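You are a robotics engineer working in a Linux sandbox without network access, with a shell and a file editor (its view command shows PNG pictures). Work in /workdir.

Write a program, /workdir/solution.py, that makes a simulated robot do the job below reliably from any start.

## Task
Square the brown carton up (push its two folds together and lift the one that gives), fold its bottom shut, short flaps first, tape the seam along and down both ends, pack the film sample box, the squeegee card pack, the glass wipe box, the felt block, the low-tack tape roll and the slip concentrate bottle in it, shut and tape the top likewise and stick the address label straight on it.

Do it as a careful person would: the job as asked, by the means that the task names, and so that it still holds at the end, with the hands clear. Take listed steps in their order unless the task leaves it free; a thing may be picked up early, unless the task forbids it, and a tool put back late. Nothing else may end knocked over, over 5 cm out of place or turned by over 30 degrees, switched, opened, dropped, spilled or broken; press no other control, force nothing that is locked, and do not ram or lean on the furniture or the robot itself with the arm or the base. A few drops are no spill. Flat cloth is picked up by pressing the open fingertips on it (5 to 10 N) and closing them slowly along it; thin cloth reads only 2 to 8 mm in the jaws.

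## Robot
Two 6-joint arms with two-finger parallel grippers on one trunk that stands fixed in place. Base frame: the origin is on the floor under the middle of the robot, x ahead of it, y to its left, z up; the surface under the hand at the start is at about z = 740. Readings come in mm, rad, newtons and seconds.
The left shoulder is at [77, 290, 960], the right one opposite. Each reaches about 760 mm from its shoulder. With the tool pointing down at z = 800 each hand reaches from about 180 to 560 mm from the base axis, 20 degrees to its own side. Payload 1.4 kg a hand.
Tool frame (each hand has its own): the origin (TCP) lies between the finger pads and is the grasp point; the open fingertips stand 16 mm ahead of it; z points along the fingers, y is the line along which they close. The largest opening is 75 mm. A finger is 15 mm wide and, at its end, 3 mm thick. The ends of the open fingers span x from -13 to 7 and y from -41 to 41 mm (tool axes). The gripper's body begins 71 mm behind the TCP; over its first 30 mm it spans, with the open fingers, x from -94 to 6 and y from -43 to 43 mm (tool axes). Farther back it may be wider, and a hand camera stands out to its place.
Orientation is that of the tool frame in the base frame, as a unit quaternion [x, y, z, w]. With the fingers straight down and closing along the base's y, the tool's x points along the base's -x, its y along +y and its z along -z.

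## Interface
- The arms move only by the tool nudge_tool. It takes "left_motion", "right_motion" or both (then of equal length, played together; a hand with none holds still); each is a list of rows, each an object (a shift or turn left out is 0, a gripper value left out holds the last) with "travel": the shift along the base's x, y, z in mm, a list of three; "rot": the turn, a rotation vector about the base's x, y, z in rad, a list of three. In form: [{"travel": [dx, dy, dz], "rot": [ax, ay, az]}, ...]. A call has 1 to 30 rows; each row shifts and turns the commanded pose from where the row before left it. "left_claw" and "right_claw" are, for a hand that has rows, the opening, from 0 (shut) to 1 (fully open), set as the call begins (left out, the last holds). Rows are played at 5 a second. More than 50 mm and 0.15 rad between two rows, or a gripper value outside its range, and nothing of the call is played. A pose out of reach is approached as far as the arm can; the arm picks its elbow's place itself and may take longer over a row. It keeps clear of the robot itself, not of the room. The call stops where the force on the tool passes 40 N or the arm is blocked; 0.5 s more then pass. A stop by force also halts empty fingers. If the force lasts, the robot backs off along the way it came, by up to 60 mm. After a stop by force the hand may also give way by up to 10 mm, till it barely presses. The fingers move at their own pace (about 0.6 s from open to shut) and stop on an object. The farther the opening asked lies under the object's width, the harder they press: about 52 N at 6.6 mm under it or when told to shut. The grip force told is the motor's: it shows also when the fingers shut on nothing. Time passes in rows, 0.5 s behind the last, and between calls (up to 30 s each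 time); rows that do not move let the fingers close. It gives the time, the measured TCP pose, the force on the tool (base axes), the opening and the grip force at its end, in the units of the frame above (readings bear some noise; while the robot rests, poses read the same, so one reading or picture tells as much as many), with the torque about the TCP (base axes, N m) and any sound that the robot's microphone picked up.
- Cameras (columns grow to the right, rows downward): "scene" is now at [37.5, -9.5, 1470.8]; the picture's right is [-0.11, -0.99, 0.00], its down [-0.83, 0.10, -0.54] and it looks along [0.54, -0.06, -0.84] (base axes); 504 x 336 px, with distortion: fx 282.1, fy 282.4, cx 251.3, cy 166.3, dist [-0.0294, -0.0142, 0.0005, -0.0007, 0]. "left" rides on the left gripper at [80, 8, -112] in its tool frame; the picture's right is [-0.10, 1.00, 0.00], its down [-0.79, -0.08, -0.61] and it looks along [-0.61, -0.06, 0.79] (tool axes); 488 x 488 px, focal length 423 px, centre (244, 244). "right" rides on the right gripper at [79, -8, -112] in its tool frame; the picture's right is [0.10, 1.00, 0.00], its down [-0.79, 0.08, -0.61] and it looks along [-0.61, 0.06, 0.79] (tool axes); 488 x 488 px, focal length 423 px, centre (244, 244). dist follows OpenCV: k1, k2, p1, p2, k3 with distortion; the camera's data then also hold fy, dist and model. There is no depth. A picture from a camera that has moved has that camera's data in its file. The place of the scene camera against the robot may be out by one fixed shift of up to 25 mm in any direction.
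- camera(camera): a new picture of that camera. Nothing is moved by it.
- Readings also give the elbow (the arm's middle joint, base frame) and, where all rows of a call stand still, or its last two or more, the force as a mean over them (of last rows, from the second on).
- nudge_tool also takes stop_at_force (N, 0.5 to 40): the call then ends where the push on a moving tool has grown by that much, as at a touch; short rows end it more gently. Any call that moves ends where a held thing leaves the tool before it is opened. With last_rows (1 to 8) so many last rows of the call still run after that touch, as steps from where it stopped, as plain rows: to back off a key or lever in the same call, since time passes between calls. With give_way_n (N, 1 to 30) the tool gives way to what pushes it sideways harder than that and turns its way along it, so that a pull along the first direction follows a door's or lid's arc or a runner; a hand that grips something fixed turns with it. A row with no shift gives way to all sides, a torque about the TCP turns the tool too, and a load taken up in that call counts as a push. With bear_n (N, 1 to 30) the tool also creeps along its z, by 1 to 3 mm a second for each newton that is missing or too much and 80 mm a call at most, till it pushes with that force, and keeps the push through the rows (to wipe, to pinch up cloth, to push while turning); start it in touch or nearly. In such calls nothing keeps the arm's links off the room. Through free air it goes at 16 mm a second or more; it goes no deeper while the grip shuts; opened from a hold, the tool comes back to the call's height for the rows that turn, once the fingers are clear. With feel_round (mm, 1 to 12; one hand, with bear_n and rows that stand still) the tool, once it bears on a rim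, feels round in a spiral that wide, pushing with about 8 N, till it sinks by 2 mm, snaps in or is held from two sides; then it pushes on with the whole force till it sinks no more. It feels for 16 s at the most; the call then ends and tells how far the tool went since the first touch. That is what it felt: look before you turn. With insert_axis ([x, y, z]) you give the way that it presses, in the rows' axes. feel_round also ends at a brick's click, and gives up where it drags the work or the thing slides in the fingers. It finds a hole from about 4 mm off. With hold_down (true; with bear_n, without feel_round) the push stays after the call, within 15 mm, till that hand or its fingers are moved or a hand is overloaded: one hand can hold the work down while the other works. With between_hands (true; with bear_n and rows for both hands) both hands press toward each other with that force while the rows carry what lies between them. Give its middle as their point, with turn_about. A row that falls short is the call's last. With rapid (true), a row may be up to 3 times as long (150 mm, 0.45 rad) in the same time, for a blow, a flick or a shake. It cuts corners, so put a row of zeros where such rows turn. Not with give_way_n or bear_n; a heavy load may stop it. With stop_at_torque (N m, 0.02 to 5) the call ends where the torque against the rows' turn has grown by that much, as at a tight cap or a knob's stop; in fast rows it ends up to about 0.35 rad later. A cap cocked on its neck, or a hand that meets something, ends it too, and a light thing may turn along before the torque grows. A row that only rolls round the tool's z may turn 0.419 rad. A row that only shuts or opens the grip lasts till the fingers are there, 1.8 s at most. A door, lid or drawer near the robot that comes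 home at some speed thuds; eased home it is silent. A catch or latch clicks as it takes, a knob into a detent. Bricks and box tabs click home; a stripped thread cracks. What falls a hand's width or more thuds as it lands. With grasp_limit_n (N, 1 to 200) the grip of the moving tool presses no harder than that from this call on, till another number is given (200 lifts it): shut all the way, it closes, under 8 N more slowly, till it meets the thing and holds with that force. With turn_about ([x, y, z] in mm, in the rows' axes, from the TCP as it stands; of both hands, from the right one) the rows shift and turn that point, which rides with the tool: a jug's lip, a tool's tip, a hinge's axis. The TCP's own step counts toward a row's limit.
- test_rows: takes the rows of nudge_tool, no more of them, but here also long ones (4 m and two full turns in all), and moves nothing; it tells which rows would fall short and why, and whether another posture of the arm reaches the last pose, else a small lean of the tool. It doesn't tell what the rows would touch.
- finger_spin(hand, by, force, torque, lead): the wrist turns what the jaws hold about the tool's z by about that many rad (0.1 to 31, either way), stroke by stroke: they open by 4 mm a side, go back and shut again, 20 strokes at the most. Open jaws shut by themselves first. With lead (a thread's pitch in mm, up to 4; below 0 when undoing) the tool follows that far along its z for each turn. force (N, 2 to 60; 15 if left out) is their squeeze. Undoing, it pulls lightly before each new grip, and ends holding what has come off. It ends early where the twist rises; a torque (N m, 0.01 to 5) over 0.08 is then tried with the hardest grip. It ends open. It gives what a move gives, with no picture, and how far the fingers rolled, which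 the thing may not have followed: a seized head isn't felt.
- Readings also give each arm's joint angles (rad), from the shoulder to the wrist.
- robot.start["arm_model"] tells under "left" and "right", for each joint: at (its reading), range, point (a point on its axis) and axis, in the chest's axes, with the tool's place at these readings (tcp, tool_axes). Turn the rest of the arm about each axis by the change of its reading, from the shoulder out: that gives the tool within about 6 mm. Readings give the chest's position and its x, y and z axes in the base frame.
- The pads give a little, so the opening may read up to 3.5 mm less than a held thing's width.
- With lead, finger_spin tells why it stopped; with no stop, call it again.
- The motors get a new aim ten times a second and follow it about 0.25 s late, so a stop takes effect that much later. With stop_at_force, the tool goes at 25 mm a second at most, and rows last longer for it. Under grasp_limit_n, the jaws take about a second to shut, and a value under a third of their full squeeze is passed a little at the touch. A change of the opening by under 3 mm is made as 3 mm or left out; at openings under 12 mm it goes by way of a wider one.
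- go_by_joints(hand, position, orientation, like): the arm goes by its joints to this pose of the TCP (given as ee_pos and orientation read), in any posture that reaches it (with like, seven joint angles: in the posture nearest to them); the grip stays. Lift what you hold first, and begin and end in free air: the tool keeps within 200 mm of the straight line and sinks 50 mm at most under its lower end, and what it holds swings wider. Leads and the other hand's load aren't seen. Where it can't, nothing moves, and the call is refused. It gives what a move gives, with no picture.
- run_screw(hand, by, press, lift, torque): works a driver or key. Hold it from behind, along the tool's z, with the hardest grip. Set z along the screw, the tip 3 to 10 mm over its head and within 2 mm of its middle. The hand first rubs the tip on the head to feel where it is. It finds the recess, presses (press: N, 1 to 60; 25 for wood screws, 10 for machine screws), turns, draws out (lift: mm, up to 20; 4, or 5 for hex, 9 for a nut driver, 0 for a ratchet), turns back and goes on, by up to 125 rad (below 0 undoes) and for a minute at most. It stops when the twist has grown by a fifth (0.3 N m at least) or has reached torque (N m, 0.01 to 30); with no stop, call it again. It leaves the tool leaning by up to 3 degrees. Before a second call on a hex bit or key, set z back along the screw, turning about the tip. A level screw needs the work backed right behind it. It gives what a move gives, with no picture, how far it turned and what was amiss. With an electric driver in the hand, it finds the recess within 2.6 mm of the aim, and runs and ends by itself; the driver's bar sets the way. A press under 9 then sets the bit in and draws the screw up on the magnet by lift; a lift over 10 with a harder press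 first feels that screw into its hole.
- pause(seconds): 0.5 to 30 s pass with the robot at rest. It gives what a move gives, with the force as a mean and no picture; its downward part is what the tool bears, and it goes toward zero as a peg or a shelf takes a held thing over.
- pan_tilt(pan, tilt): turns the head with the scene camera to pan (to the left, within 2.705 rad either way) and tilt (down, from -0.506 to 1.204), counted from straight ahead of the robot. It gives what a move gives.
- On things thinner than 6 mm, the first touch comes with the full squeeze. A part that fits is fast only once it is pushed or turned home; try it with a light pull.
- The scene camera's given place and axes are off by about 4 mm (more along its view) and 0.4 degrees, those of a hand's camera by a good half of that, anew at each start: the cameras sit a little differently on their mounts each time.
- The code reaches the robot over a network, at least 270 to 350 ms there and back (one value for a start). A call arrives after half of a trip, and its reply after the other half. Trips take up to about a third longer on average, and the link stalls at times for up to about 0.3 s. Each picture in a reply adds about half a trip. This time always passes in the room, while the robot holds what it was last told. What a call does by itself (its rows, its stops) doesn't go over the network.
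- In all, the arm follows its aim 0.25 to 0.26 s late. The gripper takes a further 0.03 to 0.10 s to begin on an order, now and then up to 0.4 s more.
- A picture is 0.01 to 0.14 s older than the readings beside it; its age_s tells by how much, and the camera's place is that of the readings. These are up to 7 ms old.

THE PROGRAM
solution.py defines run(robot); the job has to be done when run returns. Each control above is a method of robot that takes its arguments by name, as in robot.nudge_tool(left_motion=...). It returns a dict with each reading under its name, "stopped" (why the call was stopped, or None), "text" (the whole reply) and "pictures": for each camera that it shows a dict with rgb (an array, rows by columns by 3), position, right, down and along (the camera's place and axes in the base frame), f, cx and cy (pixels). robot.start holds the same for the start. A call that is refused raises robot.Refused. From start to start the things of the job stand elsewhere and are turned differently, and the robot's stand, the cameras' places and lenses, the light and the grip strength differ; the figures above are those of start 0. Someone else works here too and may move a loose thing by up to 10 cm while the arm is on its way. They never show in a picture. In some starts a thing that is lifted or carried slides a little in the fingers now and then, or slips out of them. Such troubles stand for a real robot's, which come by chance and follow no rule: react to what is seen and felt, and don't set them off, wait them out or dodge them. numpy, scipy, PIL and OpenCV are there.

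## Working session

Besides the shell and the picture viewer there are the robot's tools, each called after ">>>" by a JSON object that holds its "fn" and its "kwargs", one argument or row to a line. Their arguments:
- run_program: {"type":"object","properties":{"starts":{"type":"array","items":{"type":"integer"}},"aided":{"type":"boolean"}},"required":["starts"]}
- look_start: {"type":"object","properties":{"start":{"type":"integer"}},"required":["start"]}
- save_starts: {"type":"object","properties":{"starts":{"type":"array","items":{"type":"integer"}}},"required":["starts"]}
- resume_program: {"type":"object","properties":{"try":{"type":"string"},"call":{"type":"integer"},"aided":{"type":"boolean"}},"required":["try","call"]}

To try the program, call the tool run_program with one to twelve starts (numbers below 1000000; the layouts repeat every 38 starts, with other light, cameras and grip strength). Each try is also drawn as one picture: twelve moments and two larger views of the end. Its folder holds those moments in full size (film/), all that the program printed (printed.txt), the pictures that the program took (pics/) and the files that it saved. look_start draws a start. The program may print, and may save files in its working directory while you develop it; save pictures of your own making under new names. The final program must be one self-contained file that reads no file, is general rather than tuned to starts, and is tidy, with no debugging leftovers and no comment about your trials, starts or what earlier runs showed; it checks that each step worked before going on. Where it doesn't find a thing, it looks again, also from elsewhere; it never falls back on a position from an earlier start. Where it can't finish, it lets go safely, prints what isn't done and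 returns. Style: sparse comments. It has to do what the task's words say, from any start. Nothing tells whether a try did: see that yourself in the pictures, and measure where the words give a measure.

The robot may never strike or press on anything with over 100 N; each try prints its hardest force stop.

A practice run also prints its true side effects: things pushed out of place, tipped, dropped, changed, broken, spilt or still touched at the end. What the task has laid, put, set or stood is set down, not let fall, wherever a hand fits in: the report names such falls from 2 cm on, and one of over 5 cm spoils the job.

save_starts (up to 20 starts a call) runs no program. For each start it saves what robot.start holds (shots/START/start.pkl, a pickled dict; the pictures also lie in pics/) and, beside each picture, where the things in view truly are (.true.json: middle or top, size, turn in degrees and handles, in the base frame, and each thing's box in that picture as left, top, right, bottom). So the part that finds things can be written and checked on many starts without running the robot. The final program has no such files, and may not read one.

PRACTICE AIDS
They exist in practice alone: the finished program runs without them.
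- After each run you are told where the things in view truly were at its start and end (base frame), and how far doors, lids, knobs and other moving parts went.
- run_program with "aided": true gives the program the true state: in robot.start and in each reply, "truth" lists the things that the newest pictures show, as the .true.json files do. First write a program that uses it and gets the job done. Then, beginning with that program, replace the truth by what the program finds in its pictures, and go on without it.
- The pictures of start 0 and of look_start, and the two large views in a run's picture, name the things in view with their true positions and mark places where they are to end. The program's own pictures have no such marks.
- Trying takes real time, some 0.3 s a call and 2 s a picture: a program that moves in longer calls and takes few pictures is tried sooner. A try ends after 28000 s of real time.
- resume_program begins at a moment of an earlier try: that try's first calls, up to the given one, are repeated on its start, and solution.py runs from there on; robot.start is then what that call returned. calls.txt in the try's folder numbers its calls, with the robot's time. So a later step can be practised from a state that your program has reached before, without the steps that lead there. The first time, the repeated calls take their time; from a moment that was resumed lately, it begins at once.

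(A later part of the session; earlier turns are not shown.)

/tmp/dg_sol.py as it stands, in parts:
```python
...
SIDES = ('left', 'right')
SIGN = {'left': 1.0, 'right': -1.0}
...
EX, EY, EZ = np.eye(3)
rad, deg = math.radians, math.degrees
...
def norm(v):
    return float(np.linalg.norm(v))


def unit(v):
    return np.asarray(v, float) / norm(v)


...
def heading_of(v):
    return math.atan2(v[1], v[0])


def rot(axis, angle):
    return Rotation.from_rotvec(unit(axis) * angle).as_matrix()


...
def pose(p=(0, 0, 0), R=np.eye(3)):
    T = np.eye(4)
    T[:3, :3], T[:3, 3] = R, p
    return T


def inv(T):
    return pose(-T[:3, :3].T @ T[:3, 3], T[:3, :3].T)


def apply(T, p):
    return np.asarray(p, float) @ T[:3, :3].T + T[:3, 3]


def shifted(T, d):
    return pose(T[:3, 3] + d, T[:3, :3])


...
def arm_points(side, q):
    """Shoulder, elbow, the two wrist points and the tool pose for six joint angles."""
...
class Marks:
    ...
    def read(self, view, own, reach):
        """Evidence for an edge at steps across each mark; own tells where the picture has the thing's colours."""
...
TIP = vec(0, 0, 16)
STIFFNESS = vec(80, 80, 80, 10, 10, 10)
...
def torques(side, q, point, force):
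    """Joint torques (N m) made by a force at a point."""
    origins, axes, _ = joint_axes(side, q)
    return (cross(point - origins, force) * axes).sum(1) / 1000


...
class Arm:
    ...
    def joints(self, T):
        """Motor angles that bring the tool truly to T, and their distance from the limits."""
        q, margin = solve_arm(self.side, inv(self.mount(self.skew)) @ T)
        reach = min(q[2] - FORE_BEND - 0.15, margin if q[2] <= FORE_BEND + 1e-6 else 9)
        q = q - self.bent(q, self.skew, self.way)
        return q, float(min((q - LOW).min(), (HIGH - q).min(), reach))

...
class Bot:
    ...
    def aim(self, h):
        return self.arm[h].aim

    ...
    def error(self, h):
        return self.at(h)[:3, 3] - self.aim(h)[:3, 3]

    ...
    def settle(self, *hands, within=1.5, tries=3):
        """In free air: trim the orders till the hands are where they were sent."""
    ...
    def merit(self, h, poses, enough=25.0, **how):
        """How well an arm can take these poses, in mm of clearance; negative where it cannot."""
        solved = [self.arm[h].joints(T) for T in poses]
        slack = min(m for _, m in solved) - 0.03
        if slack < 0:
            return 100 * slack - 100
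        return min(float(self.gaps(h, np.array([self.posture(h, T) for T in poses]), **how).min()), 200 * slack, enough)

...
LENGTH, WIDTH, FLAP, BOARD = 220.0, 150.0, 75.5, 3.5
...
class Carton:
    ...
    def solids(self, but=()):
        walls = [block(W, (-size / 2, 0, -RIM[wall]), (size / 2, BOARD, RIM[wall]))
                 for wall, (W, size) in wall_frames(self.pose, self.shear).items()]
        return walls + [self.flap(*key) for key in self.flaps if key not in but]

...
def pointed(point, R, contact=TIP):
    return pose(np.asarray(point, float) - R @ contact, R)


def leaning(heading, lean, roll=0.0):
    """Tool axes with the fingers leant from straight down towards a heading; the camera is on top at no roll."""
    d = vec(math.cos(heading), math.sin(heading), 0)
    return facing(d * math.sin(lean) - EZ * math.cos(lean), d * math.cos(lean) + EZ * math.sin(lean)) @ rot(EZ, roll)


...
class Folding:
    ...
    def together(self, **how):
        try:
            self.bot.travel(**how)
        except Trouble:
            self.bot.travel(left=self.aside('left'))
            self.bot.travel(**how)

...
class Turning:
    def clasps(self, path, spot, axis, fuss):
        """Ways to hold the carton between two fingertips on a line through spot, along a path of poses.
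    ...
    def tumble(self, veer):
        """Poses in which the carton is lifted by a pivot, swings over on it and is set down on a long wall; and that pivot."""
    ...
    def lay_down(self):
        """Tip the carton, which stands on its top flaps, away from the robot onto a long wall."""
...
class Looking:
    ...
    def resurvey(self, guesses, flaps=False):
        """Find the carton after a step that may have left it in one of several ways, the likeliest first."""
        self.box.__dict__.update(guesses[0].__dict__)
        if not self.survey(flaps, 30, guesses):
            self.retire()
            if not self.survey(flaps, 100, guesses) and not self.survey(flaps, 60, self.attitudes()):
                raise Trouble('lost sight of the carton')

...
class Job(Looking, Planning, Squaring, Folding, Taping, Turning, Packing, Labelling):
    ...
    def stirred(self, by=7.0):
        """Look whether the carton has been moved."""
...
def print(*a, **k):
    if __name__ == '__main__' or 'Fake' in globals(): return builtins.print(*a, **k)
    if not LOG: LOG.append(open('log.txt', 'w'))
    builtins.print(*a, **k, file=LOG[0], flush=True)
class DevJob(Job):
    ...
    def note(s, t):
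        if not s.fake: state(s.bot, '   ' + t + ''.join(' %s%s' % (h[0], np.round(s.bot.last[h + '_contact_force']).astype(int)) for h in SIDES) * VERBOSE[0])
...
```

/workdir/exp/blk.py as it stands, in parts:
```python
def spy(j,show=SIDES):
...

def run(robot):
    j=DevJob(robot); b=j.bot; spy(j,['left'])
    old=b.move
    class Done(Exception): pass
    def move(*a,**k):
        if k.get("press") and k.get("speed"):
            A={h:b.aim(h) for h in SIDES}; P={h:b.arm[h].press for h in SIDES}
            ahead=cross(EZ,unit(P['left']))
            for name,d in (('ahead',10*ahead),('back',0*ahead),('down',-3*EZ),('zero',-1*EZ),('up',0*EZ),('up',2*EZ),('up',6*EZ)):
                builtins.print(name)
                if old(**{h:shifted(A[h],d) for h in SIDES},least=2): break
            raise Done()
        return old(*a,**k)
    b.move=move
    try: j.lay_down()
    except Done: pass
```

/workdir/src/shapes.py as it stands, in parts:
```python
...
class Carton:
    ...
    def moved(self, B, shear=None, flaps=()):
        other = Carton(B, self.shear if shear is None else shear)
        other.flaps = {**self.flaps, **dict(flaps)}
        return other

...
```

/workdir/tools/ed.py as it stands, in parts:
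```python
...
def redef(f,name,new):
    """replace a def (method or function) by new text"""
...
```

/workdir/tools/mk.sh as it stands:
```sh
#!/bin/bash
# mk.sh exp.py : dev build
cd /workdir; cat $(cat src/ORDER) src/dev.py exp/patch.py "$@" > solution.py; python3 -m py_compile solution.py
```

```bash
cd /workdir && export OMP_NUM_THREADS=1; cat > /tmp/w3.py <<'E'
import sys,os,glob
sys.path.insert(0,'/workdir/tools'); from ckl import *
np.set_printoptions(precision=2,suppress=True)
j=ckl('081_start73/ck_666*'); b=j.bot; box=j.box
for veer in (-15,-30):
  path,spot=j.tumble(rad(veer)); axis=EX
  half = (LENGTH * axis[0] + WIDTH * axis[1]) / 2 + BOARD
  marks = path[::max(1, (len(path) - 1) // 3)]
  rooms = [{'carton': [(T @ inv(box.pose) @ P, size) for P, size in box.solids()]} for T in marks]
  side = np.sign(sum(T[:3, :3] @ axis for T in marks) @ (-0.2, 1, 0))
  def tips(h, poses, R, gap):
    n = axis * side * SIGN[h]
    return [pointed(apply(T, spot + n * (half + gap)), rot(EZ, heading_of(T[:3, :3] @ -n)) @ R) for T in poses]
  h='left'
  for lean, off, roll in itertools.product((25, 35, 45, 55, 65,75), (0, -20, 20), (90, -90)):
    R = leaning(rad(off), rad(lean)); R = R @ rot(EZ, heading_of(R[0]) + rad(roll))
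    score=min(b.merit(h, [T], skip=['arm', 'fingers'], opening=0, instead=room) for T, room in zip(tips(h, marks, R, 0), rooms))
    if score<0: continue
    T=tips(h,path[:1],R,0)[0]; inward=unit(T[:3,3]-tips(h,path[:1],R,1)[0][:3,3])
    q=b.arm[h].joints(T)[0]; lead=torques(h,q,apply(T,TIP),-10*inward)/STIFFNESS
    d=arm_points(h,q-lead)[4][:3,3]-arm_points(h,q)[4][:3,3]
    print(veer,lean,off,roll,round(score),R[0],'lead',d.round(),round(norm(d)),'fuss',round(40*(max(0, abs(R[0, 0]) - 0.15) + max(0, 0.6 - abs(R[0, 1]))),1))
E
python3 /tmp/w3.py
```

```text
-15 25 0 90 4 [ 0.   -0.91  0.42] lead [ 48. -35.  60.] 84 fuss 0
-15 25 0 -90 3 [0.   0.91 0.42] lead [ 34. -40.  49.] 72 fuss 0
-15 25 -20 -90 3 [0.   0.92 0.4 ] lead [ 40. -41.  55.] 79 fuss 0
-15 25 20 90 2 [ 0.   -0.92  0.4 ] lead [ 46. -40.  58.] 84 fuss 0
-15 25 20 -90 3 [0.   0.92 0.4 ] lead [ 31. -40.  41.] 65 fuss 0
-15 35 0 90 13 [ 0.   -0.82  0.57] lead [ 41. -28.  63.] 80 fuss 0
-15 35 0 -90 12 [0.   0.82 0.57] lead [ 27. -34.  50.] 66 fuss 0
-15 35 -20 90 7 [ 0.   -0.84  0.54] lead [ 45. -23.  59.] 77 fuss 0
-15 35 -20 -90 11 [-0.    0.84  0.54] lead [ 35. -34.  59.] 76 fuss 0
-15 35 20 90 10 [-0.   -0.84  0.54] lead [ 39. -35.  60.] 79 fuss 0
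-15 35 20 -90 10 [0.   0.84 0.54] lead [ 23. -34.  39.] 56 fuss 0
-15 45 0 90 22 [ 0.   -0.71  0.71] lead [ 34. -20.  61.] 73 fuss 0
-15 45 0 -90 22 [0.   0.71 0.71] lead [ 20. -28.  47.] 58 fuss 0
-15 45 -20 90 16 [ 0.   -0.75  0.66] lead [ 39. -14.  56.] 70 fuss 0
-15 45 -20 -90 19 [-0.    0.75  0.66] lead [ 29. -26.  59.] 71 fuss 0
-15 45 20 90 19 [-0.   -0.75  0.66] lead [ 30. -29.  59.] 72 fuss 0
-15 45 20 -90 5 [0.   0.75 0.66] lead [ 16. -28.  33.] 46 fuss 0
-15 55 0 90 25 [ 0.   -0.57  0.82] lead [ 27. -13.  55.] 63 fuss 1.1
-15 55 0 -90 9 [0.   0.57 0.82] lead [ 14. -22.  41.] 48 fuss 1.1
-15 55 -20 90 4 [ 0.   -0.64  0.77] lead [34. -7. 48.] 60 fuss 0
-15 55 -20 -90 25 [0.   0.64 0.77] lead [ 24. -19.  56.] 64 fuss 0
-15 55 20 90 1 [ 0.   -0.64  0.77] lead [ 22. -24.  54.] 63 fuss 0
-15 65 0 90 16 [ 0.   -0.42  0.91] lead [22. -7. 46.] 51 fuss 7.1
-15 65 -20 -90 25 [-0.    0.52  0.85] lead [ 21. -13.  50.] 56 fuss 3.0
-15 75 -20 -90 25 [-0.    0.42  0.91] lead [19. -7. 42.] 47 fuss 7.2
-30 25 0 90 4 [ 0.   -0.91  0.42] lead [ 48. -35.  60.] 84 fuss 0
-30 25 20 90 2 [ 0.   -0.92  0.4 ] lead [ 46. -40.  58.] 84 fuss 0
-30 35 0 90 13 [ 0.   -0.82  0.57] lead [ 41. -28.  63.] 80 fuss 0
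-30 35 -20 90 7 [ 0.   -0.84  0.54] lead [ 45. -23.  59.] 77 fuss 0
-30 35 20 90 10 [-0.   -0.84  0.54] lead [ 39. -35.  60.] 79 fuss 0
-30 45 0 90 22 [ 0.   -0.71  0.71] lead [ 34. -20.  61.] 73 fuss 0
-30 45 0 -90 0 [0.   0.71 0.71] lead [ 20. -28.  47.] 58 fuss 0
-30 45 -20 90 16 [ 0.   -0.75  0.66] lead [ 39. -14.  56.] 70 fuss 0
-30 45 -20 -90 10 [-0.    0.75  0.66] lead [ 29. -26.  59.] 71 fuss 0
-30 45 20 90 19 [-0.   -0.75  0.66] lead [ 30. -29.  59.] 72 fuss 0
-30 55 0 90 25 [ 0.   -0.57  0.82] lead [ 27. -13.  55.] 63 fuss 1.1
-30 55 0 -90 9 [0.   0.57 0.82] lead [ 14. -22.  41.] 48 fuss 1.1
-30 55 -20 90 4 [ 0.   -0.64  0.77] lead [34. -7. 48.] 60 fuss 0
-30 55 -20 -90 25 [0.   0.64 0.77] lead [ 24. -19.  56.] 64 fuss 0
-30 55 20 90 1 [ 0.   -0.64  0.77] lead [ 22. -24.  54.] 63 fuss 0
-30 65 0 90 16 [ 0.   -0.42  0.91] lead [22. -7. 46.] 51 fuss 7.1
-30 65 -20 -90 25 [-0.    0.52  0.85] lead [ 21. -13.  50.] 56 fuss 3.0
-30 75 -20 -90 25 [-0.    0.42  0.91] lead [19. -7. 42.] 47 fuss 7.2
```

```bash
cd /workdir && tools/e <<'E'
sub('turn','''    def clasps(self, path, spot, axis, fuss):
        """Ways to hold the carton between two fingertips on a line through spot, along a path of poses.

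        A tip grips only where the flat side of one finger faces the wall; fuss tells how much that counts."""''','''    def clasps(self, path, spot, axis, fuss):
        """Ways to hold the carton between two fingertips on a line through spot, along a path of poses.

        A tip grips only where the flat side of one finger faces the wall; fuss tells how much that counts.
        Each time an arm has been blocked, postures in which it yields less to the push count for more."""''')
sub('turn','''                yield score - fuss * (max(0, abs(R[0, 0]) - 0.15) + max(0, 0.6 - abs(R[0, 1]))) - 0.02 * abs(off), R
''','''                if score > 0 and self.tried['blocked']:
                    T, out = (tips(h, path[:1], R, gap)[0] for gap in (0, 10))
                    score -= 0.4 * self.tried['blocked'] * max(0, b.arm[h].give(T, T[:3, 3] - out[:3, 3]) - 50)
                yield score - fuss * (max(0, abs(R[0, 0]) - 0.15) + max(0, 0.6 - abs(R[0, 1]))) - 0.02 * abs(off), R
''')
sub('turn','''            if stop or sum(''','''            self.tried['blocked'] += 'blocked' in (stop or '')
            if stop or sum(''')
sub('bot','''    def bent(self, q, skew, way):''','''    def give(self, T, push):
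        """How far the tool yields to a push of the fingertips."""
        q = self.joints(T)[0]
        lead = torques(self.side, q, apply(T, TIP), push) / STIFFNESS
        return norm(arm_points(self.side, q + lead)[4][:3, 3] - arm_points(self.side, q)[4][:3, 3])

    def bent(self, q, skew, way):''')
E
grep -n "tried" src/*.py | cut -c1-170; python3 - <<'E'
s=open('exp/blk.py').read()
s=s[:s.index('def run')]+'''
def run(robot):
    j=DevJob(robot); b=j.bot; spy(j,['left'])
    j.tried['blocked']=2
    j.lay_down()
'''
open('exp/blk.py','w').write(s)
E
tools/mk.sh exp/blk.py
```

```text
src/fold.py:36:        """The best of (score, ...) options; one that was tried before yields to others that are nearly as good."""
src/fold.py:40:        best = max((o for o in options if o[0] >= least - 5 * min(self.attempt, 3)), key=lambda o: o[0] - 4 * self.tried[name(o)], default=None)
src/fold.py:44:        self.tried[name(best)] += 1
src/job.py:12:        self.tried, self.attempt = collections.Counter(), 0
src/job.py:184:                    self.tried.clear()
src/turn.py:30:                if score > 0 and self.tried['blocked']:
src/turn.py:32:                    score -= 0.4 * self.tried['blocked'] * max(0, b.arm[h].give(T, T[:3, 3] - out[:3, 3]) - 50)
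src/turn.py:60:            self.tried['blocked'] += 'blocked' in (stop or '')
```

>>> {"fn": "resume_program", "kwargs": {
  "try": "081_start73",
  "call": 323,
  "aided": true
}}

```text
start 73: the program ran to its end; ended at 690 s after 11 calls; force stops 0; side effects: none; picture: runs/093_start73/film.png
truly, at the start (base frame, mm): brown carton middle [412.0, -3.0, 742.0], turned -92.0 degrees; film sample box middle [594.0, -68.0, 758.0], turned 101.0 degrees; brown carton inside top [367.0, -1.0, 818.0], turned -92.0 degrees; squeegee card pack middle [254.0, 248.0, 749.0], turned -88.0 degrees; glass wipe box middle [428.0, 387.0, 754.0], turned -130.0 degrees; low-tack tape roll middle [389.0, 185.0, 749.0], turned 4.0 degrees; slip concentrate bottle middle [290.0, 144.0, 775.0], turned -101.0 degrees; address label middle [580.0, -335.0, 815.0], turned -90.0 degrees; red tape gun middle [419.0, -446.0, 769.0], turned 2.0 degrees; brown carton left bottom flap middle [328.0, 36.0, 748.0], turned to 0.0 degrees (shut 90.0, open 0.0); brown carton left wall middle [413.0, 32.0, 748.0], turned to 2.0 degrees (shut 90.0, open 0.0); brown carton front bottom flap middle [323.0, 1.0, 742.0], turned to 0.0 degrees (shut 90.0, open 0.0); brown carton left top flap middle [498.0, 29.0, 748.0], turned to 0.0 degrees (shut 90.0, open 0.0); brown carton right bottom flap middle [320.0, -184.0, 744.0], turned to -0.0 degrees (shut 90.0, open 0.0); brown carton right wall middle [405.0, -188.0, 744.0], turned to 2.0 degrees (shut 90.0, open 0.0); brown carton front top flap middle [501.0, -6.0, 742.0], turned to 0.0 degrees (shut 90.0, open 0.0)
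truly, at the end (base frame, mm): brown carton middle [373.0, -167.0, 866.0], turned -51.0 degrees; film sample box middle [356.0, 450.0, 758.0], turned -122.0 degrees; brown carton inside top [433.0, -118.0, 911.0], turned -51.0 degrees; squeegee card pack middle [502.0, 483.0, 749.0], turned 23.0 degrees; glass wipe box middle [428.0, 387.0, 754.0], turned -130.0 degrees; felt block middle [578.0, 338.0, 752.0], turned 133.0 degrees; low-tack tape roll middle [530.0, 207.0, 749.0], turned 13.0 degrees; slip concentrate bottle middle [347.0, 296.0, 775.0], turned -65.0 degrees; address label middle [580.0, -335.0, 815.0], turned -90.0 degrees; brown carton left wall middle [362.0, -31.0, 866.0], turned to 90.0 degrees (shut 90.0, open 0.0); brown carton right wall middle [503.0, -205.0, 866.0], turned to 90.0 degrees (shut 90.0, open 0.0); brown carton right bottom flap middle [479.0, -176.0, 910.0], turned to 95.2 degrees (shut 90.0, open 0.0); brown carton left bottom flap middle [386.0, -61.0, 913.0], turned to 89.9 degrees (shut 90.0, open 0.0); brown carton right top flap middle [503.0, -205.0, 782.0], turned to -0.0 degrees (shut 90.0, open 0.0); brown carton front bottom flap middle [403.0, -143.0, 917.0], turned to 90.2 degrees (shut 90.0, open 0.0); brown carton back bottom flap middle [463.0, -94.0, 917.0], turned to 90.2 degrees (shut 90.0, open 0.0)
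truly, parts that move: brown carton left bottom flap turns from 90 (shut) to 0 (open) degrees: 0 at the start, 0 to 90 on the way, 89.9 at the end; brown carton left wall turns from 90 (shut) to 0 (open) degrees: 2 at the start, 2 to 90 on the way, 90 at the end; brown carton front bottom flap turns from 90 (shut) to 0 (open) degrees: 0 at the start, 0 to 90.3 on the way, 90.2 at the end; brown carton left top flap turns from 90 (shut) to 0 (open) degrees: 0 at the start, 0 to 1 on the way, 1 at the end; brown carton right bottom flap turns from 90 (shut) to 0 (open) degrees: -0 at the start, -0 to 95.5 on the way, 95.2 at the end; brown carton right wall turns from 90 (shut) to 0 (open) degrees: 2 at the start, 2 to 90 on the way, 90 at the end; brown carton front top flap turns from 90 (shut) to 0 (open) degrees: 0 at the start, 0 to 1.1 on the way, 1.1 at the end; brown carton right top flap turns from 90 (shut) to 0 (open) degrees: -0 at the start, -0 to -0 on the way, -0 at the end
681.5 l 8 cmd [ 16. -22.  40.] moved [3. 1. 2.] lead 48 [ 15. -26.  38.] 10 F [-8.  8.  3.] [-0.01, 0.0, -0.05, -0.14, -0.01, -0.02] 
683.2 l 4 cmd [ 4. 11. 26.] moved [ 2.  3. 19.] lead 52 [ 18. -18.  45.] 10 F [-7.  1. -2.] [-0.02, -0.02, -0.03, -0.14, 0.01, -0.03] 
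685.4 l 4 cmd [ 9.  9. 22.] moved [ 7. 13. 12.] lead 63 [ 20. -22.  56.] 12 F [-0. -1. -1.] [-0.02, -0.02, -0.03, -0.17, 0.0, -0.05] stopped in row 4 (left hand): the arm was blocked;
```

```bash
cd /workdir && grep "CK fold and tape the bottom" runs/081_start75/log.txt; sed -i "/j.tried\['blocked'\]=2/d" exp/blk.py; tools/mk.sh exp/blk.py; for s in 70 72 73 74 75 76 83 97 103 106 117 130; do echo -n "$s: "; grep -A1 -m1 -E "choose lay the carton down" runs/081_start$s/log.txt >/dev/null; awk '/choose lay the carton down/{f=1} f&&/clasped/{print; getline; print; exit}' runs/081_start$s/log.txt | cut -c1-150; done
```

```text
CK fold and tape the bottom 708s call +326 cpu 78
70:    clasped 621s box 427,-91,866 yaw-48 sh90 Bb90 Fb90 Lb90 Rb95 | l e0,0,1 F-6,5,-2 r e-1,-1,0 F7,-6,-2 
   tips [ 0 -2  3] [ 0 -1 -6] 622s box 436,-91,876 yaw-51 z-0.10,-0.08,-0.99 sh90 Bb90 Fb90 Lb90 Rb95 | l e0,-2,4 F-6,6,0 r e0,-1,-6 F6,-6,-3 
72:    clasped 802s box 427,-89,867 yaw-45 sh90 Bb90 Fb90 Lb90 | l e-1,2,-3 F-7,6,-1 r e0,1,0 F7,-7,0 
   tips [-3  0 -2] [-2  0 -6] 803s box 432,-90,877 yaw-48 z-0.11,-0.07,-0.99 sh90 Bb90 Fb90 Lb89 | l e-3,1,-4 F-5,4,-3 r e-2,1,-6 F6,-8,-1 
73:    clasped 683s box 445,-96,866 yaw-39 sh90 Bb90 Fb90 Lb90 | l e0,5,-4 F-8,8,1 r e1,1,-2 F7,-7,1 
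   >> [684.8] stopped in row 4 (left hand): the arm was blocked; the commanded pose is now the measured one
74:    clasped 603s box 416,-97,866 yaw-48 sh88 Bb90 Fb90 Lb90 | l e1,2,-2 F-7,9,1 r e0,1,0 F6,-6,-2 
   tips [-1  0 -1] [-5 -1 -4] 604s box 420,-99,877 yaw-51 z-0.12,-0.07,-0.99 sh88 Bb90 Fb90 Lb89 | l e-1,1,-1 F-6,7,-1 r e-4,-1,-4 F5,-7,-1 
75:    clasped 724s box 420,-96,866 yaw-42 sh88 Bb90 Fb90 Lb90 Rb96 | l e1,2,-1 F-9,8,1 r e0,2,0 F7,-7,0 
   tips [-2  1 -3] [-4  1 -3] 726s box 424,-97,876 yaw-46 z-0.11,-0.11,-0.99 sh88 Bb90 Fb90 Lb89 Rb96 | l e-1,1,-3 F-7,7,1 r e-3,2,-4 F6,-7,0 
76:    clasped 681s box 413,-100,867 yaw-41 sh88 Bb90 Fb90 Lb90 | l e-2,1,-2 F-8,7,1 r e0,2,1 F8,-6,0 
   tips [-3 -1 -2] [-2  1 -1] 683s box 419,-101,878 yaw-44 z-0.11,-0.12,-0.99 sh88 Bb90 Fb90 Lb89 | l e-3,-1,-3 F-5,3,-3 r e-1,1,-1 F7,-7,0 
83:    clasped 789s box 432,-81,866 yaw-40 sh89 Bb90 Fb90 Lb90 | l e-1,2,-2 F-9,9,2 r e2,1,-2 F7,-7,0 
   tips [-3  2 -4] [-3  0 -4] 790s box 436,-82,876 yaw-44 z-0.10,-0.11,-0.99 sh89 Bb90 Fb90 Lb90 | l e-3,2,-4 F-8,8,2 r e-2,1,-5 F5,-8,1 
97:    clasped 765s box 424,-102,866 yaw-39 sh89 Bb90 Fb90 Lb89 Rb95 | l e-3,-1,-2 F-9,7,0 r e1,1,0 F7,-6,0 
   tips [-3 -1 -1] [-1  0 -4] 767s box 430,-103,878 yaw-43 z-0.11,-0.10,-0.99 sh89 Bb90 Fb90 Lb89 Rb95 | l e-4,-2,-2 F-8,5,-1 r e-1,1,-4 F7,-7,0 
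103:    clasped 675s box 431,-84,866 yaw-40 sh89 Bb90 Fb90 Lb90 | l e-2,0,-2 F-9,10,2 r e1,3,-1 F9,-5,-1 
   tips [-2  0 -1] [-3  1 -2] 676s box 436,-85,878 yaw-44 z-0.12,-0.11,-0.99 sh89 Bb90 Fb90 Lb89 | l e-2,0,-2 F-8,8,2 r e-3,2,-2 F8,-6,-1 
106:    clasped 675s box 434,-98,867 yaw-42 sh88 Bb90 Fb90 Lb90 | l e-2,2,-3 F-9,9,2 r e0,-1,-1 F7,-7,-1 
   tips [-1  0  0] [ 2  0 -3] 676s box 442,-98,878 yaw-45 z-0.12,-0.10,-0.99 sh88 Bb90 Fb90 Lb89 | l e-1,0,-2 F-6,6,-2 r e2,0,-4 F6,-7,-1 
117:    clasped 799s box 485,-85,867 yaw-58 sh90 Bb90 Fb90 Lb89 | l e-1,1,1 F-3,4,-3 r e-1,2,0 F5,-8,-2 
   tips [ 1 -1 -1] [-1  1 -6] 800s box 494,-87,876 yaw-62 z-0.12,-0.06,-0.99 sh90 Bb90 Fb90 Lb89 | l e1,-1,-1 F-3,5,-3 r e-1,1,-6 F4,-8,-2 
130:    clasped 966s box 487,-79,867 yaw-59 sh90 Bb90 Fb90 Lb89 | l e-2,2,-2 F-7,11,1 r e-1,3,-4 F6,-7,-3 
   tips [-2  1 -3] [-3  4 -4] 967s box 495,-80,878 yaw-62 z-0.13,-0.08,-0.99 sh90 Bb90 Fb90 Lb89 | l e-2,1,-3 F-5,9,0 r e-2,4,-6 F5,-7,-3 
```

>>> {"fn": "resume_program", "kwargs": {
  "try": "081_start75",
  "call": 326,
  "aided": true
}}

```text
start 75: the program ran to its end; ended at 733 s after 13 calls; force stops 0; side effects: none; picture: runs/094_start75/film.png
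truly, at the start (base frame, mm): brown carton middle [437.0, -88.0, 742.0], turned -119.0 degrees; film sample box middle [518.0, 99.0, 758.0], turned 15.0 degrees; brown carton inside top [398.0, -66.0, 818.0], turned -119.0 degrees; squeegee card pack middle [639.0, 229.0, 749.0], turned 61.0 degrees; glass wipe box middle [327.0, 260.0, 754.0], turned -162.0 degrees; felt block middle [286.0, 91.0, 752.0], turned 51.0 degrees; low-tack tape roll middle [449.0, 305.0, 749.0], turned 93.0 degrees; slip concentrate bottle middle [390.0, 120.0, 775.0], turned 106.0 degrees; brown carton back bottom flap middle [288.0, -176.0, 751.0], turned to 0.0 degrees (shut 90.0, open 0.0); brown carton left bottom flap middle [380.0, -16.0, 748.0], turned to 0.0 degrees (shut 90.0, open 0.0); brown carton front bottom flap middle [359.0, -45.0, 742.0], turned to 0.0 degrees (shut 90.0, open 0.0); brown carton back wall middle [365.0, -219.0, 751.0], turned to 178.0 degrees (shut 90.0, open 0.0); brown carton left wall middle [454.0, -57.0, 748.0], turned to 2.0 degrees (shut 90.0, open 0.0); brown carton back top flap middle [443.0, -262.0, 751.0], turned to 0.0 degrees (shut 90.0, open 0.0); brown carton front top flap middle [515.0, -130.0, 742.0], turned to 0.0 degrees (shut 90.0, open 0.0); brown carton left top flap middle [529.0, -98.0, 748.0], turned to 0.0 degrees (shut 90.0, open 0.0)
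truly, at the end (base frame, mm): brown carton middle [340.0, -172.0, 866.0], turned -48.0 degrees; film sample box middle [432.0, 420.0, 758.0], turned 16.0 degrees; brown carton inside top [397.0, -120.0, 911.0], turned -48.0 degrees; squeegee card pack middle [558.0, 328.0, 749.0], turned 32.0 degrees; glass wipe box middle [327.0, 260.0, 754.0], turned -162.0 degrees; felt block middle [285.0, 446.0, 752.0], turned 34.0 degrees; low-tack tape roll middle [449.0, 305.0, 749.0], turned 93.0 degrees; slip concentrate bottle middle [325.0, 361.0, 775.0], turned 148.0 degrees; address label middle [696.0, -379.0, 815.0], turned -108.0 degrees; brown carton left wall middle [324.0, -39.0, 866.0], turned to 88.2 degrees (shut 90.0, open 0.0); brown carton right wall middle [473.0, -205.0, 866.0], turned to 88.2 degrees (shut 90.0, open 0.0); brown carton left bottom flap middle [348.0, -68.0, 913.0], turned to 89.9 degrees (shut 90.0, open 0.0); brown carton right bottom flap middle [449.0, -176.0, 909.0], turned to 95.7 degrees (shut 90.0, open 0.0); brown carton right top flap middle [473.0, -205.0, 782.0], turned to -0.0 degrees (shut 90.0, open 0.0); brown carton left top flap middle [324.0, -39.0, 782.0], turned to 1.0 degrees (shut 90.0, open 0.0); brown carton front bottom flap middle [368.0, -146.0, 917.0], turned to 90.2 degrees (shut 90.0, open 0.0)
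truly, parts that move: brown carton back bottom flap turns from 90 (shut) to 0 (open) degrees: 0 at the start, -17.4 to 90.3 on the way, 90.2 at the end; brown carton left bottom flap turns from 90 (shut) to 0 (open) degrees: 0 at the start, -0.5 to 96.5 on the way, 89.9 at the end; brown carton front bottom flap turns from 90 (shut) to 0 (open) degrees: 0 at the start, -0.1 to 90.5 on the way, 90.2 at the end; brown carton back wall turns from 90 (shut) to 0 (open) degrees: 178 at the start, 45 to 178 on the way, 91.8 at the end; brown carton left wall turns from 90 (shut) to 0 (open) degrees: 2 at the start, 2 to 135 on the way, 88.2 at the end; brown carton back top flap turns from 90 (shut) to 0 (open) degrees: 0 at the start, -0.6 to 2.9 on the way, 2.1 at the end; brown carton front top flap turns from 90 (shut) to 0 (open) degrees: 0 at the start, -1.1 to 3.9 on the way, -0.2 at the end; brown carton left top flap turns from 90 (shut) to 0 (open) degrees: 0 at the start, 0 to 3.1 on the way, 1 at the end
724.1 l 8 cmd [ 34. -23.  60.] moved [ 4. -1.  2.] lead 72 [ 32. -27.  59.] 14 F [-8.  9. -0.] [0.0, -0.0, -0.05, -0.18, 0.06, 0.03] 
725.8 l 4 cmd [ 7.  8. 25.] moved [ 7.  5. 18.] lead 77 [ 32. -24.  66.] 14 F [-8.  6.  0.] [-0.01, -0.02, -0.05, -0.16, 0.04, 0.02] 
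728.0 l 4 cmd [ 9.  9. 14.] moved [ 3. 12.  7.] lead 86 [ 38. -27.  73.] 16 F [ 0. -1.  0.] [-0.01, -0.03, -0.06, -0.2, 0.04, 0.02] stopped in row 4 (left hand): the arm was blocked;
```

```bash
cd /workdir && tools/e <<'E'
sub('turn','''
        Each time an arm has been blocked, postures in which it yields less to the push count for more."""''','"""')
sub('turn','''                if score > 0 and self.tried['blocked']:
                    T, out = (tips(h, path[:1], R, gap)[0] for gap in (0, 10))
                    score -= 0.4 * self.tried['blocked'] * max(0, b.arm[h].give(T, T[:3, 3] - out[:3, 3]) - 50)
''','')
sub('turn','''            self.tried['blocked'] += 'blocked' in (stop or '')
''','')
sub('bot','''    def give(self, T, push):
        """How far the tool yields to a push of the fingertips."""
        q = self.joints(T)[0]
        lead = torques(self.side, q, apply(T, TIP), push) / STIFFNESS
        return norm(arm_points(self.side, q + lead)[4][:3, 3] - arm_points(self.side, q)[4][:3, 3])

''','')
E
diff src/turn.py bak/src_ctx16a/turn.py; diff src/bot.py bak/src_ctx16a/bot.py; for s in 70 72 75 97 117 130; do echo "$s: "; awk '/choose lay the carton down/{f=1} f&&/tips/{print} f&&/survey/{n++; if(n>1) exit}' runs/081_start$s/log.txt | sed -E 's/ (sh[0-9]+).*\| / | /; s/ F[-0-9,]+//g' | cut -c1-150; done; grep -n "lead(" src/*.py
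```

```text
70: 
   tips [ 0 -2  3] [ 0 -1 -6] 622s box 436,-91,876 yaw-51 z-0.10,-0.08,-0.99 | l e0,-2,4 r e0,-1,-6 
   tips [ 2 -2  3] [-1 -2 -4] 624s box 442,-93,883 yaw-54 z-0.24,-0.17,-0.95 | l e1,-2,5 r e-1,-3,-7 
   tips [ 2 -2  2] [ 0 -1 -1] 626s box 448,-93,888 yaw-56 z-0.38,-0.26,-0.89 | l e2,-2,6 r e-1,-3,-6 
   tips [ 2 -1 -2] [ 0 -1 -1] 627s box 452,-92,891 yaw-59 z-0.45,-0.30,-0.84 | l e2,-1,3 r e-2,-2,-7 
   tips [ 1  0 -4] [0 1 1] 628s box 421,-109,872 yaw-62 z-0.88,-0.46,-0.05 | l e2,0,-1 r e-2,-1,-5 
   tips [ 2  0 -3] [1 1 6] 630s box 445,-96,859 yaw-62 z-0.88,-0.47,-0.05 | l e3,1,-1 r e-1,0,0 
   tips [ 0  0 -2] [-1  1  3] 632s box 460,-86,836 yaw-62 z-0.88,-0.47,-0.05 | l e2,2,-2 r e-2,0,0 
   tips [0 0 2] [1 2 9] 634s box 467,-82,818 yaw-61 z-0.88,-0.48,-0.00 | l e2,2,1 r e0,1,8 
72: 
   tips [-3  0 -2] [-2  0 -6] 803s box 432,-90,877 yaw-48 z-0.11,-0.07,-0.99 | l e-3,1,-4 r e-2,1,-6 
   tips [-2  0  1] [-1  1 -5] 805s box 438,-90,886 yaw-51 z-0.27,-0.18,-0.95 | l e-2,0,-2 r e-2,1,-8 
   tips [-2  1 -1] [-2  1 -3] 807s box 441,-92,888 yaw-54 z-0.43,-0.32,-0.84 | l e-3,0,-3 r e-2,0,-8 
   tips [-2  1 -1] [-1  1 -2] 808s box 441,-96,886 yaw-57 z-0.63,-0.43,-0.64 | l e-3,0,-3 r e-2,0,-9 
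   tips [-1  2 -1] [-2  2  1] 810s box 444,-96,890 yaw-61 z-0.73,-0.42,-0.54 | l e-3,1,-4 r e-3,1,-6 
   tips [-3  1 -1] [-1  2  5] 812s box 463,-85,874 yaw-60 z-0.75,-0.46,-0.48 | l e-4,0,-4 r e-2,1,-2 
   tips [0 1 4] [0 1 1] 814s box 472,-80,848 yaw-61 z-0.84,-0.48,-0.26 | l e-2,-1,0 r e-1,0,-4 
   tips [2 0 3] [-2 -1  0] 816s box 471,-82,823 yaw-61 z-0.87,-0.49,-0.03 | l e-1,-2,1 r e-2,-1,-4 
75: 
   tips [-2  1 -3] [-4  1 -3] 726s box 424,-97,876 yaw-46 z-0.11,-0.11,-0.99 | l e-1,1,-3 r e-3,2,-4 
   tips [-2  1 -1] [-2  2 -2] 727s box 429,-95,885 yaw-48 z-0.24,-0.23,-0.94 | l e-2,2,-3 r e-3,2,-4 
   tips [-2  1 -1] [-2  3 -2] 729s box 433,-96,889 yaw-51 z-0.39,-0.34,-0.86 | l e-2,2,-4 r e-2,3,-5 
   tips [-2  2 -1] [-3  4  0] 730s box 434,-98,889 yaw-53 z-0.56,-0.44,-0.70 | l e-2,3,-4 r e-3,4,-5 
   tips [-2  2  0] [-3  3  0] 732s box 439,-99,893 yaw-58 z-0.64,-0.43,-0.63 | l e-2,2,-3 r e-3,3,-4 
   tips [0 2 2] [-2  2  5] 734s box 458,-88,878 yaw-58 z-0.69,-0.47,-0.55 | l e-1,2,-1 r e-2,2,1 
   tips [ 5 -1  9] [ 1 -2  0] 736s box 468,-85,851 yaw-58 z-0.81,-0.50,-0.31 | l e5,-1,6 r e0,-2,-2 
   tips [3 0 2] [0 0 2] 737s box 464,-88,823 yaw-57 z-0.84,-0.54,-0.02 | l e4,1,4 r e0,0,0 
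97: 
   tips [-3 -1 -1] [-1  0 -4] 767s box 430,-103,878 yaw-43 z-0.11,-0.10,-0.99 | l e-4,-2,-2 r e-1,1,-4 
   tips [-2 -1  0] [-1  0 -5] 769s box 437,-102,885 yaw-46 z-0.24,-0.22,-0.95 | l e-4,-3,-2 r e0,0,-7 
   tips [-1  0 -1] [-1  0 -4] 770s box 441,-103,888 yaw-49 z-0.38,-0.34,-0.86 | l e-4,-3,-2 r e-1,0,-9 
   tips [ 0  2 -2] [-2  0  0] 772s box 439,-109,883 yaw-52 z-0.61,-0.51,-0.61 | l e-3,-1,-4 r e-2,0,-7 
   tips [-3  3 -4] [-3  3  2] 773s box 441,-108,887 yaw-56 z-0.67,-0.51,-0.53 | l e-5,0,-6 r e-4,3,-5 
   tips [-1  2  2] [-2  1  4] 775s box 460,-95,873 yaw-56 z-0.72,-0.52,-0.47 | l e-4,-1,-2 r e-3,1,-2 
   tips [3 2 6] [-2 -1  2] 777s box 468,-92,847 yaw-57 z-0.81,-0.54,-0.22 | l e0,-1,3 r e-3,-2,-2 
   tips [ 3 -1  6] [ 1 -1  1] 779s box 468,-94,822 yaw-55 z-0.82,-0.57,0.00 | l e1,-3,6 r e-1,-3,-2 
117: 
   tips [ 1 -1 -1] [-1  1 -6] 800s box 494,-87,876 yaw-62 z-0.12,-0.06,-0.99 | l e1,-1,-1 r e-1,1,-6 
   tips [ 0 -1  2] [-3  1 -2] 802s box 498,-89,886 yaw-65 z-0.28,-0.13,-0.95 | l e0,-1,2 r e-3,1,-5 
   tips [ 2 -1 -1] [-2  1  1] 804s box 503,-91,890 yaw-67 z-0.43,-0.20,-0.88 | l e1,-1,-1 r e-3,1,-3 
   tips [ 1 -2 -2] [-1  2 -1] 805s box 506,-92,892 yaw-69 z-0.55,-0.22,-0.81 | l e1,-1,-2 r e-3,1,-4 
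   tips [ 0 -2 -3] [ 0  3 -2] 807s box 508,-93,891 yaw-73 z-0.67,-0.22,-0.71 | l e0,-2,-4 r e-2,2,-6 
   tips [ 0 -3  3] [2 0 6] 809s box 529,-88,878 yaw-72 z-0.75,-0.25,-0.62 | l e0,-3,1 r e0,-1,1 
   tips [ 8 -3 12] [ 8  0 15] 811s box 550,-84,862 yaw-73 z-0.83,-0.26,-0.49 | l e7,-4,12 r e7,0,13 
   tips [-1 -3 -1] [-1  1  2] 812s box 526,-88,818 yaw-73 z-0.96,-0.29,-0.00 | l e1,-2,4 r e2,1,8 
130: 
   tips [-2  1 -3] [-3  4 -4] 967s box 495,-80,878 yaw-62 z-0.13,-0.08,-0.99 | l e-2,1,-3 r e-2,4,-6 
   tips [2 1 4] [-2  3 -3] 969s box 502,-83,887 yaw-66 z-0.34,-0.15,-0.93 | l e1,0,2 r e-2,3,-7 
   tips [3 1 1] [-1  5  0] 970s box 507,-83,891 yaw-68 z-0.47,-0.21,-0.86 | l e3,1,1 r e-2,4,-5 
   tips [2 1 0] [-2  4  0] 972s box 507,-86,889 yaw-71 z-0.65,-0.26,-0.72 | l e3,1,1 r e-2,4,-5 
   tips [1 0 1] [-2  4  0] 973s box 507,-88,889 yaw-74 z-0.77,-0.23,-0.60 | l e3,1,1 r e-2,4,-5 
   tips [ 1 -1  1] [-2  3  3] 975s box 523,-83,868 yaw-74 z-0.86,-0.27,-0.43 | l e4,0,2 r e-2,2,-2 
   tips [ 2 -1  4] [-3  2  0] 977s box 532,-80,841 yaw-74 z-0.94,-0.27,-0.22 | l e5,0,5 r e-4,2,-4 
   tips [ 3 -3  5] [2 1 3] 978s box 534,-81,818 yaw-72 z-0.95,-0.30,-0.01 | l e7,-2,9 r e-1,1,-1 
src/turn.py:34:    def lead(self, path, tips, force, speed):
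src/turn.py:80:        self.lead(path, tips, 10.0, 35)
src/turn.py:89:        self.lead(path, tips, 7.0, 40)
```

```bash
cd /workdir && tools/e <<'E'
sub('bot','''        tracks = {h: [self.aim(h)] for h in paths}
''','''        tracks, marks = {h: [self.aim(h)] for h in paths}, [0]
''')
sub('bot','''            for h, (a, b) in ends.items():
                tracks[h] +=''','''            marks.append(marks[-1] + n)
            for h, (a, b) in ends.items():
                tracks[h] +=''')
sub('bot','''        count = len(next(iter(tracks.values()))) - 1
''','''        count = marks[-1] + rest
''')
sub('bot','''        rise = np.minimum(np.arange(count + 1) / (count - rest), 1)[:, None]
        for h in tracks:
            now = self.arm[h].press
            tracks[h] = list(zip(tracks[h], now + rise * (np.asarray((press or {}).get(h, now)) - now)))
''','''        for h in tracks:
            pushes = np.vstack([self.arm[h].press, (press or {}).get(h, self.arm[h].press)])
            knots = marks if len(pushes) == len(marks) else [0, marks[-1]]
            tracks[h] = list(zip(tracks[h], np.column_stack([np.interp(range(count + 1), knots, part) for part in pushes.T])))
''')
sub('bot','''"""Play lists of poses, both hands in step; returns why it stopped early, or None."""''','''"""Play lists of poses, both hands in step, with a push for the end or for each pose; returns why it stopped early, or None."""''')
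redef('turn','lead','''def lead(self, legs, tips, force, **pace):
    """Clasp the carton and take it through some lists of poses, steering the soft arms back after each."""
    b, start = self.bot, self.box.pose

    def inward(h, T):
        return unit(tips(h, [T], 0)[0][:3, 3] - tips(h, [T], 1)[0][:3, 3])
    self.together(**{h: tips(h, [start], 30)[0] for h in SIDES}, claw={'left': 0, 'right': 0})
    if self.stirred():
        return
    b.move(**{h: tips(h, [start], 12) for h in SIDES}, speed=60)
    b.settle(*SIDES)
    b.move(**{h: tips(h, [start], 2) for h in SIDES}, speed=25)
    b.move(press={h: force * inward(h, start) for h in SIDES}, least=8)
    self.note('clasped') #DEV
    steer, now = {h: np.zeros(3) for h in SIDES}, start
    for leg in legs:
        for h in SIDES:
            stray = b.error(h) + steer[h]
            steer[h] = np.clip(steer[h] - 0.5 * (stray - (stray @ inward(h, now)) * inward(h, now)), -14, 14)
        now = leg[-1]
        stop = b.move(**{h: [shifted(T, steer[h]) for T in tips(h, leg, 2)] for h in SIDES},
                      press={h: [force * inward(h, T) for T in leg] for h in SIDES}, **pace)
        self.note('tips %s %s' % tuple((b.error(h) + steer[h]).round().astype(int) for h in SIDES)) #DEV
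        if stop or sum(b.error(h) @ inward(h, now) for h in SIDES) > 25:
            break
    b.move(press={h: np.zeros(3) for h in SIDES}, least=8)
    b.move(**{h: tips(h, [now], 30) for h in SIDES}, speed=50)
    self.resurvey([self.box.moved(T) for T in (legs[-1][-1], start, now)])
''')
sub('turn','''        self.lead(path, tips, 10.0, 35)''','''        self.lead([path[1:]], tips, 10.0, least=3)''')
sub('turn','''        self.lead(path, tips, 7.0, 40)''','''        self.lead([[T] for T in path[1:]], tips, 7.0, speed=40)''')
E
grep -n "def moved" -A10 src/shapes.py; python3 - <<'E'
s=open('exp/blk.py').read()
s=s[:s.index('def run')]+'''
def run(robot):
    j=DevJob(robot); b=j.bot; spy(j)
    j.lay_down(); builtins.print(j.box.pose.round(1))
'''
open('exp/blk.py','w').write(s)
E
tools/mk.sh exp/blk.py
```

```text
48:    def moved(self, B, shear=None, flaps=()):
49-        other = Carton(B, self.shear if shear is None else shear)
50-        other.flaps = {**self.flaps, **dict(flaps)}
51-        return other
52-
53-    def settled(self):
54-        """The carton as it would rest on the table."""
55-        corners = np.concatenate(corners_of(self.prisms()))
56-        return self.moved(shifted(self.pose, (TABLE - corners[:, 2].min()) * EZ))
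57-
58-
```

>>> {"fn": "resume_program", "kwargs": {
  "try": "081_start75",
  "call": 326,
  "aided": true
}}

```text
start 75: the program ran to its end; ended at 733 s after 10 calls; force stops 0; side effects: none; picture: runs/095_start75/film.png
truly, at the start (base frame, mm): brown carton middle [437.0, -88.0, 742.0], turned -119.0 degrees; film sample box middle [518.0, 99.0, 758.0], turned 15.0 degrees; brown carton inside top [398.0, -66.0, 818.0], turned -119.0 degrees; squeegee card pack middle [639.0, 229.0, 749.0], turned 61.0 degrees; glass wipe box middle [327.0, 260.0, 754.0], turned -162.0 degrees; felt block middle [286.0, 91.0, 752.0], turned 51.0 degrees; low-tack tape roll middle [449.0, 305.0, 749.0], turned 93.0 degrees; slip concentrate bottle middle [390.0, 120.0, 775.0], turned 106.0 degrees; brown carton back bottom flap middle [288.0, -176.0, 751.0], turned to 0.0 degrees (shut 90.0, open 0.0); brown carton left bottom flap middle [380.0, -16.0, 748.0], turned to 0.0 degrees (shut 90.0, open 0.0); brown carton front bottom flap middle [359.0, -45.0, 742.0], turned to 0.0 degrees (shut 90.0, open 0.0); brown carton back wall middle [365.0, -219.0, 751.0], turned to 178.0 degrees (shut 90.0, open 0.0); brown carton left wall middle [454.0, -57.0, 748.0], turned to 2.0 degrees (shut 90.0, open 0.0); brown carton back top flap middle [443.0, -262.0, 751.0], turned to 0.0 degrees (shut 90.0, open 0.0); brown carton front top flap middle [515.0, -130.0, 742.0], turned to 0.0 degrees (shut 90.0, open 0.0); brown carton left top flap middle [529.0, -98.0, 748.0], turned to 0.0 degrees (shut 90.0, open 0.0)
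truly, at the end (base frame, mm): brown carton middle [463.0, -83.0, 895.0], turned -58.0 degrees; film sample box middle [432.0, 420.0, 758.0], turned 16.0 degrees; squeegee card pack middle [558.0, 328.0, 749.0], turned 32.0 degrees; glass wipe box middle [327.0, 260.0, 754.0], turned -162.0 degrees; felt block middle [285.0, 446.0, 752.0], turned 34.0 degrees; low-tack tape roll middle [449.0, 305.0, 749.0], turned 93.0 degrees; slip concentrate bottle middle [325.0, 361.0, 775.0], turned 148.0 degrees; address label middle [696.0, -379.0, 815.0], turned -108.0 degrees; brown carton right wall middle [524.0, -180.0, 819.0], turned to 88.2 degrees (shut 90.0, open 0.0); brown carton left wall middle [404.0, 9.0, 818.0], turned to 88.2 degrees (shut 90.0, open 0.0); brown carton right top flap middle [452.0, -225.0, 819.0], turned to -0.0 degrees (shut 90.0, open 0.0); brown carton left top flap middle [333.0, -37.0, 818.0], turned to 1.0 degrees (shut 90.0, open 0.0); brown carton right bottom flap middle [540.0, -124.0, 818.0], turned to 94.9 degrees (shut 90.0, open 0.0); brown carton front bottom flap middle [505.0, -56.0, 857.0], turned to 90.2 degrees (shut 90.0, open 0.0); brown carton front top flap middle [388.0, -131.0, 896.0], turned to -0.2 degrees (shut 90.0, open 0.0); brown carton back bottom flap middle [508.0, -60.0, 780.0], turned to 90.2 degrees (shut 90.0, open 0.0)
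truly, parts that move: brown carton back bottom flap turns from 90 (shut) to 0 (open) degrees: 0 at the start, 0 to 90.2 on the way, 90.2 at the end; brown carton left bottom flap turns from 90 (shut) to 0 (open) degrees: 0 at the start, 0 to 90 on the way, 89.9 at the end; brown carton front bottom flap turns from 90 (shut) to 0 (open) degrees: 0 at the start, 0 to 90.2 on the way, 90.2 at the end; brown carton back wall turns from 90 (shut) to 0 (open) degrees: 178 at the start, 91.8 to 178 on the way, 91.8 at the end; brown carton left wall turns from 90 (shut) to 0 (open) degrees: 2 at the start, 2 to 88.2 on the way, 88.2 at the end; brown carton back top flap turns from 90 (shut) to 0 (open) degrees: 0 at the start, 0 to 1.2 on the way, 1.2 at the end; brown carton front top flap turns from 90 (shut) to 0 (open) degrees: 0 at the start, -0.2 to 0 on the way, -0.2 at the end; brown carton left top flap turns from 90 (shut) to 0 (open) degrees: 0 at the start, 0 to 1 on the way, 1 at the end
722.1 l 8 cmd [ 35. -24.  59.] moved [3. 0. 1.] lead 70 [ 33. -25.  57.] 14 F [-7.  7.  4.] [-0.0, -0.01, -0.05, -0.17, 0.06, 0.03] 
722.1 r 8 cmd [-30.  20.  -1.] moved [-2.  2. -0.] lead 35 [-26.  22.   8.] 8 F [ 5. -6.  0.] [0.05, -0.01, 0.03, 0.12, 0.01, -0.03] 
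727.9 l 24 cmd [ 85.  68. -17.] moved [100.  67.   4.] lead 47 [ 19. -24.  36.] 10 F [-4.  8.  5.] [0.02, -0.0, -0.02, -0.16, -0.02, 0.02] 
727.9 r 24 cmd [49. 36.  0.] moved [44. 25.  7.] lead 39 [-21.  33.   1.] 7 F [-0. -7.  0.] [0.06, 0.02, 0.0, 0.09, -0.05, -0.03] 
[[  0.5  -0.   -0.8 461.9]
 [ -0.8  -0.   -0.5 -83.8]
 [ -0.    1.    0.  818.5]
 [  0.    0.    0.    1. ]]
```

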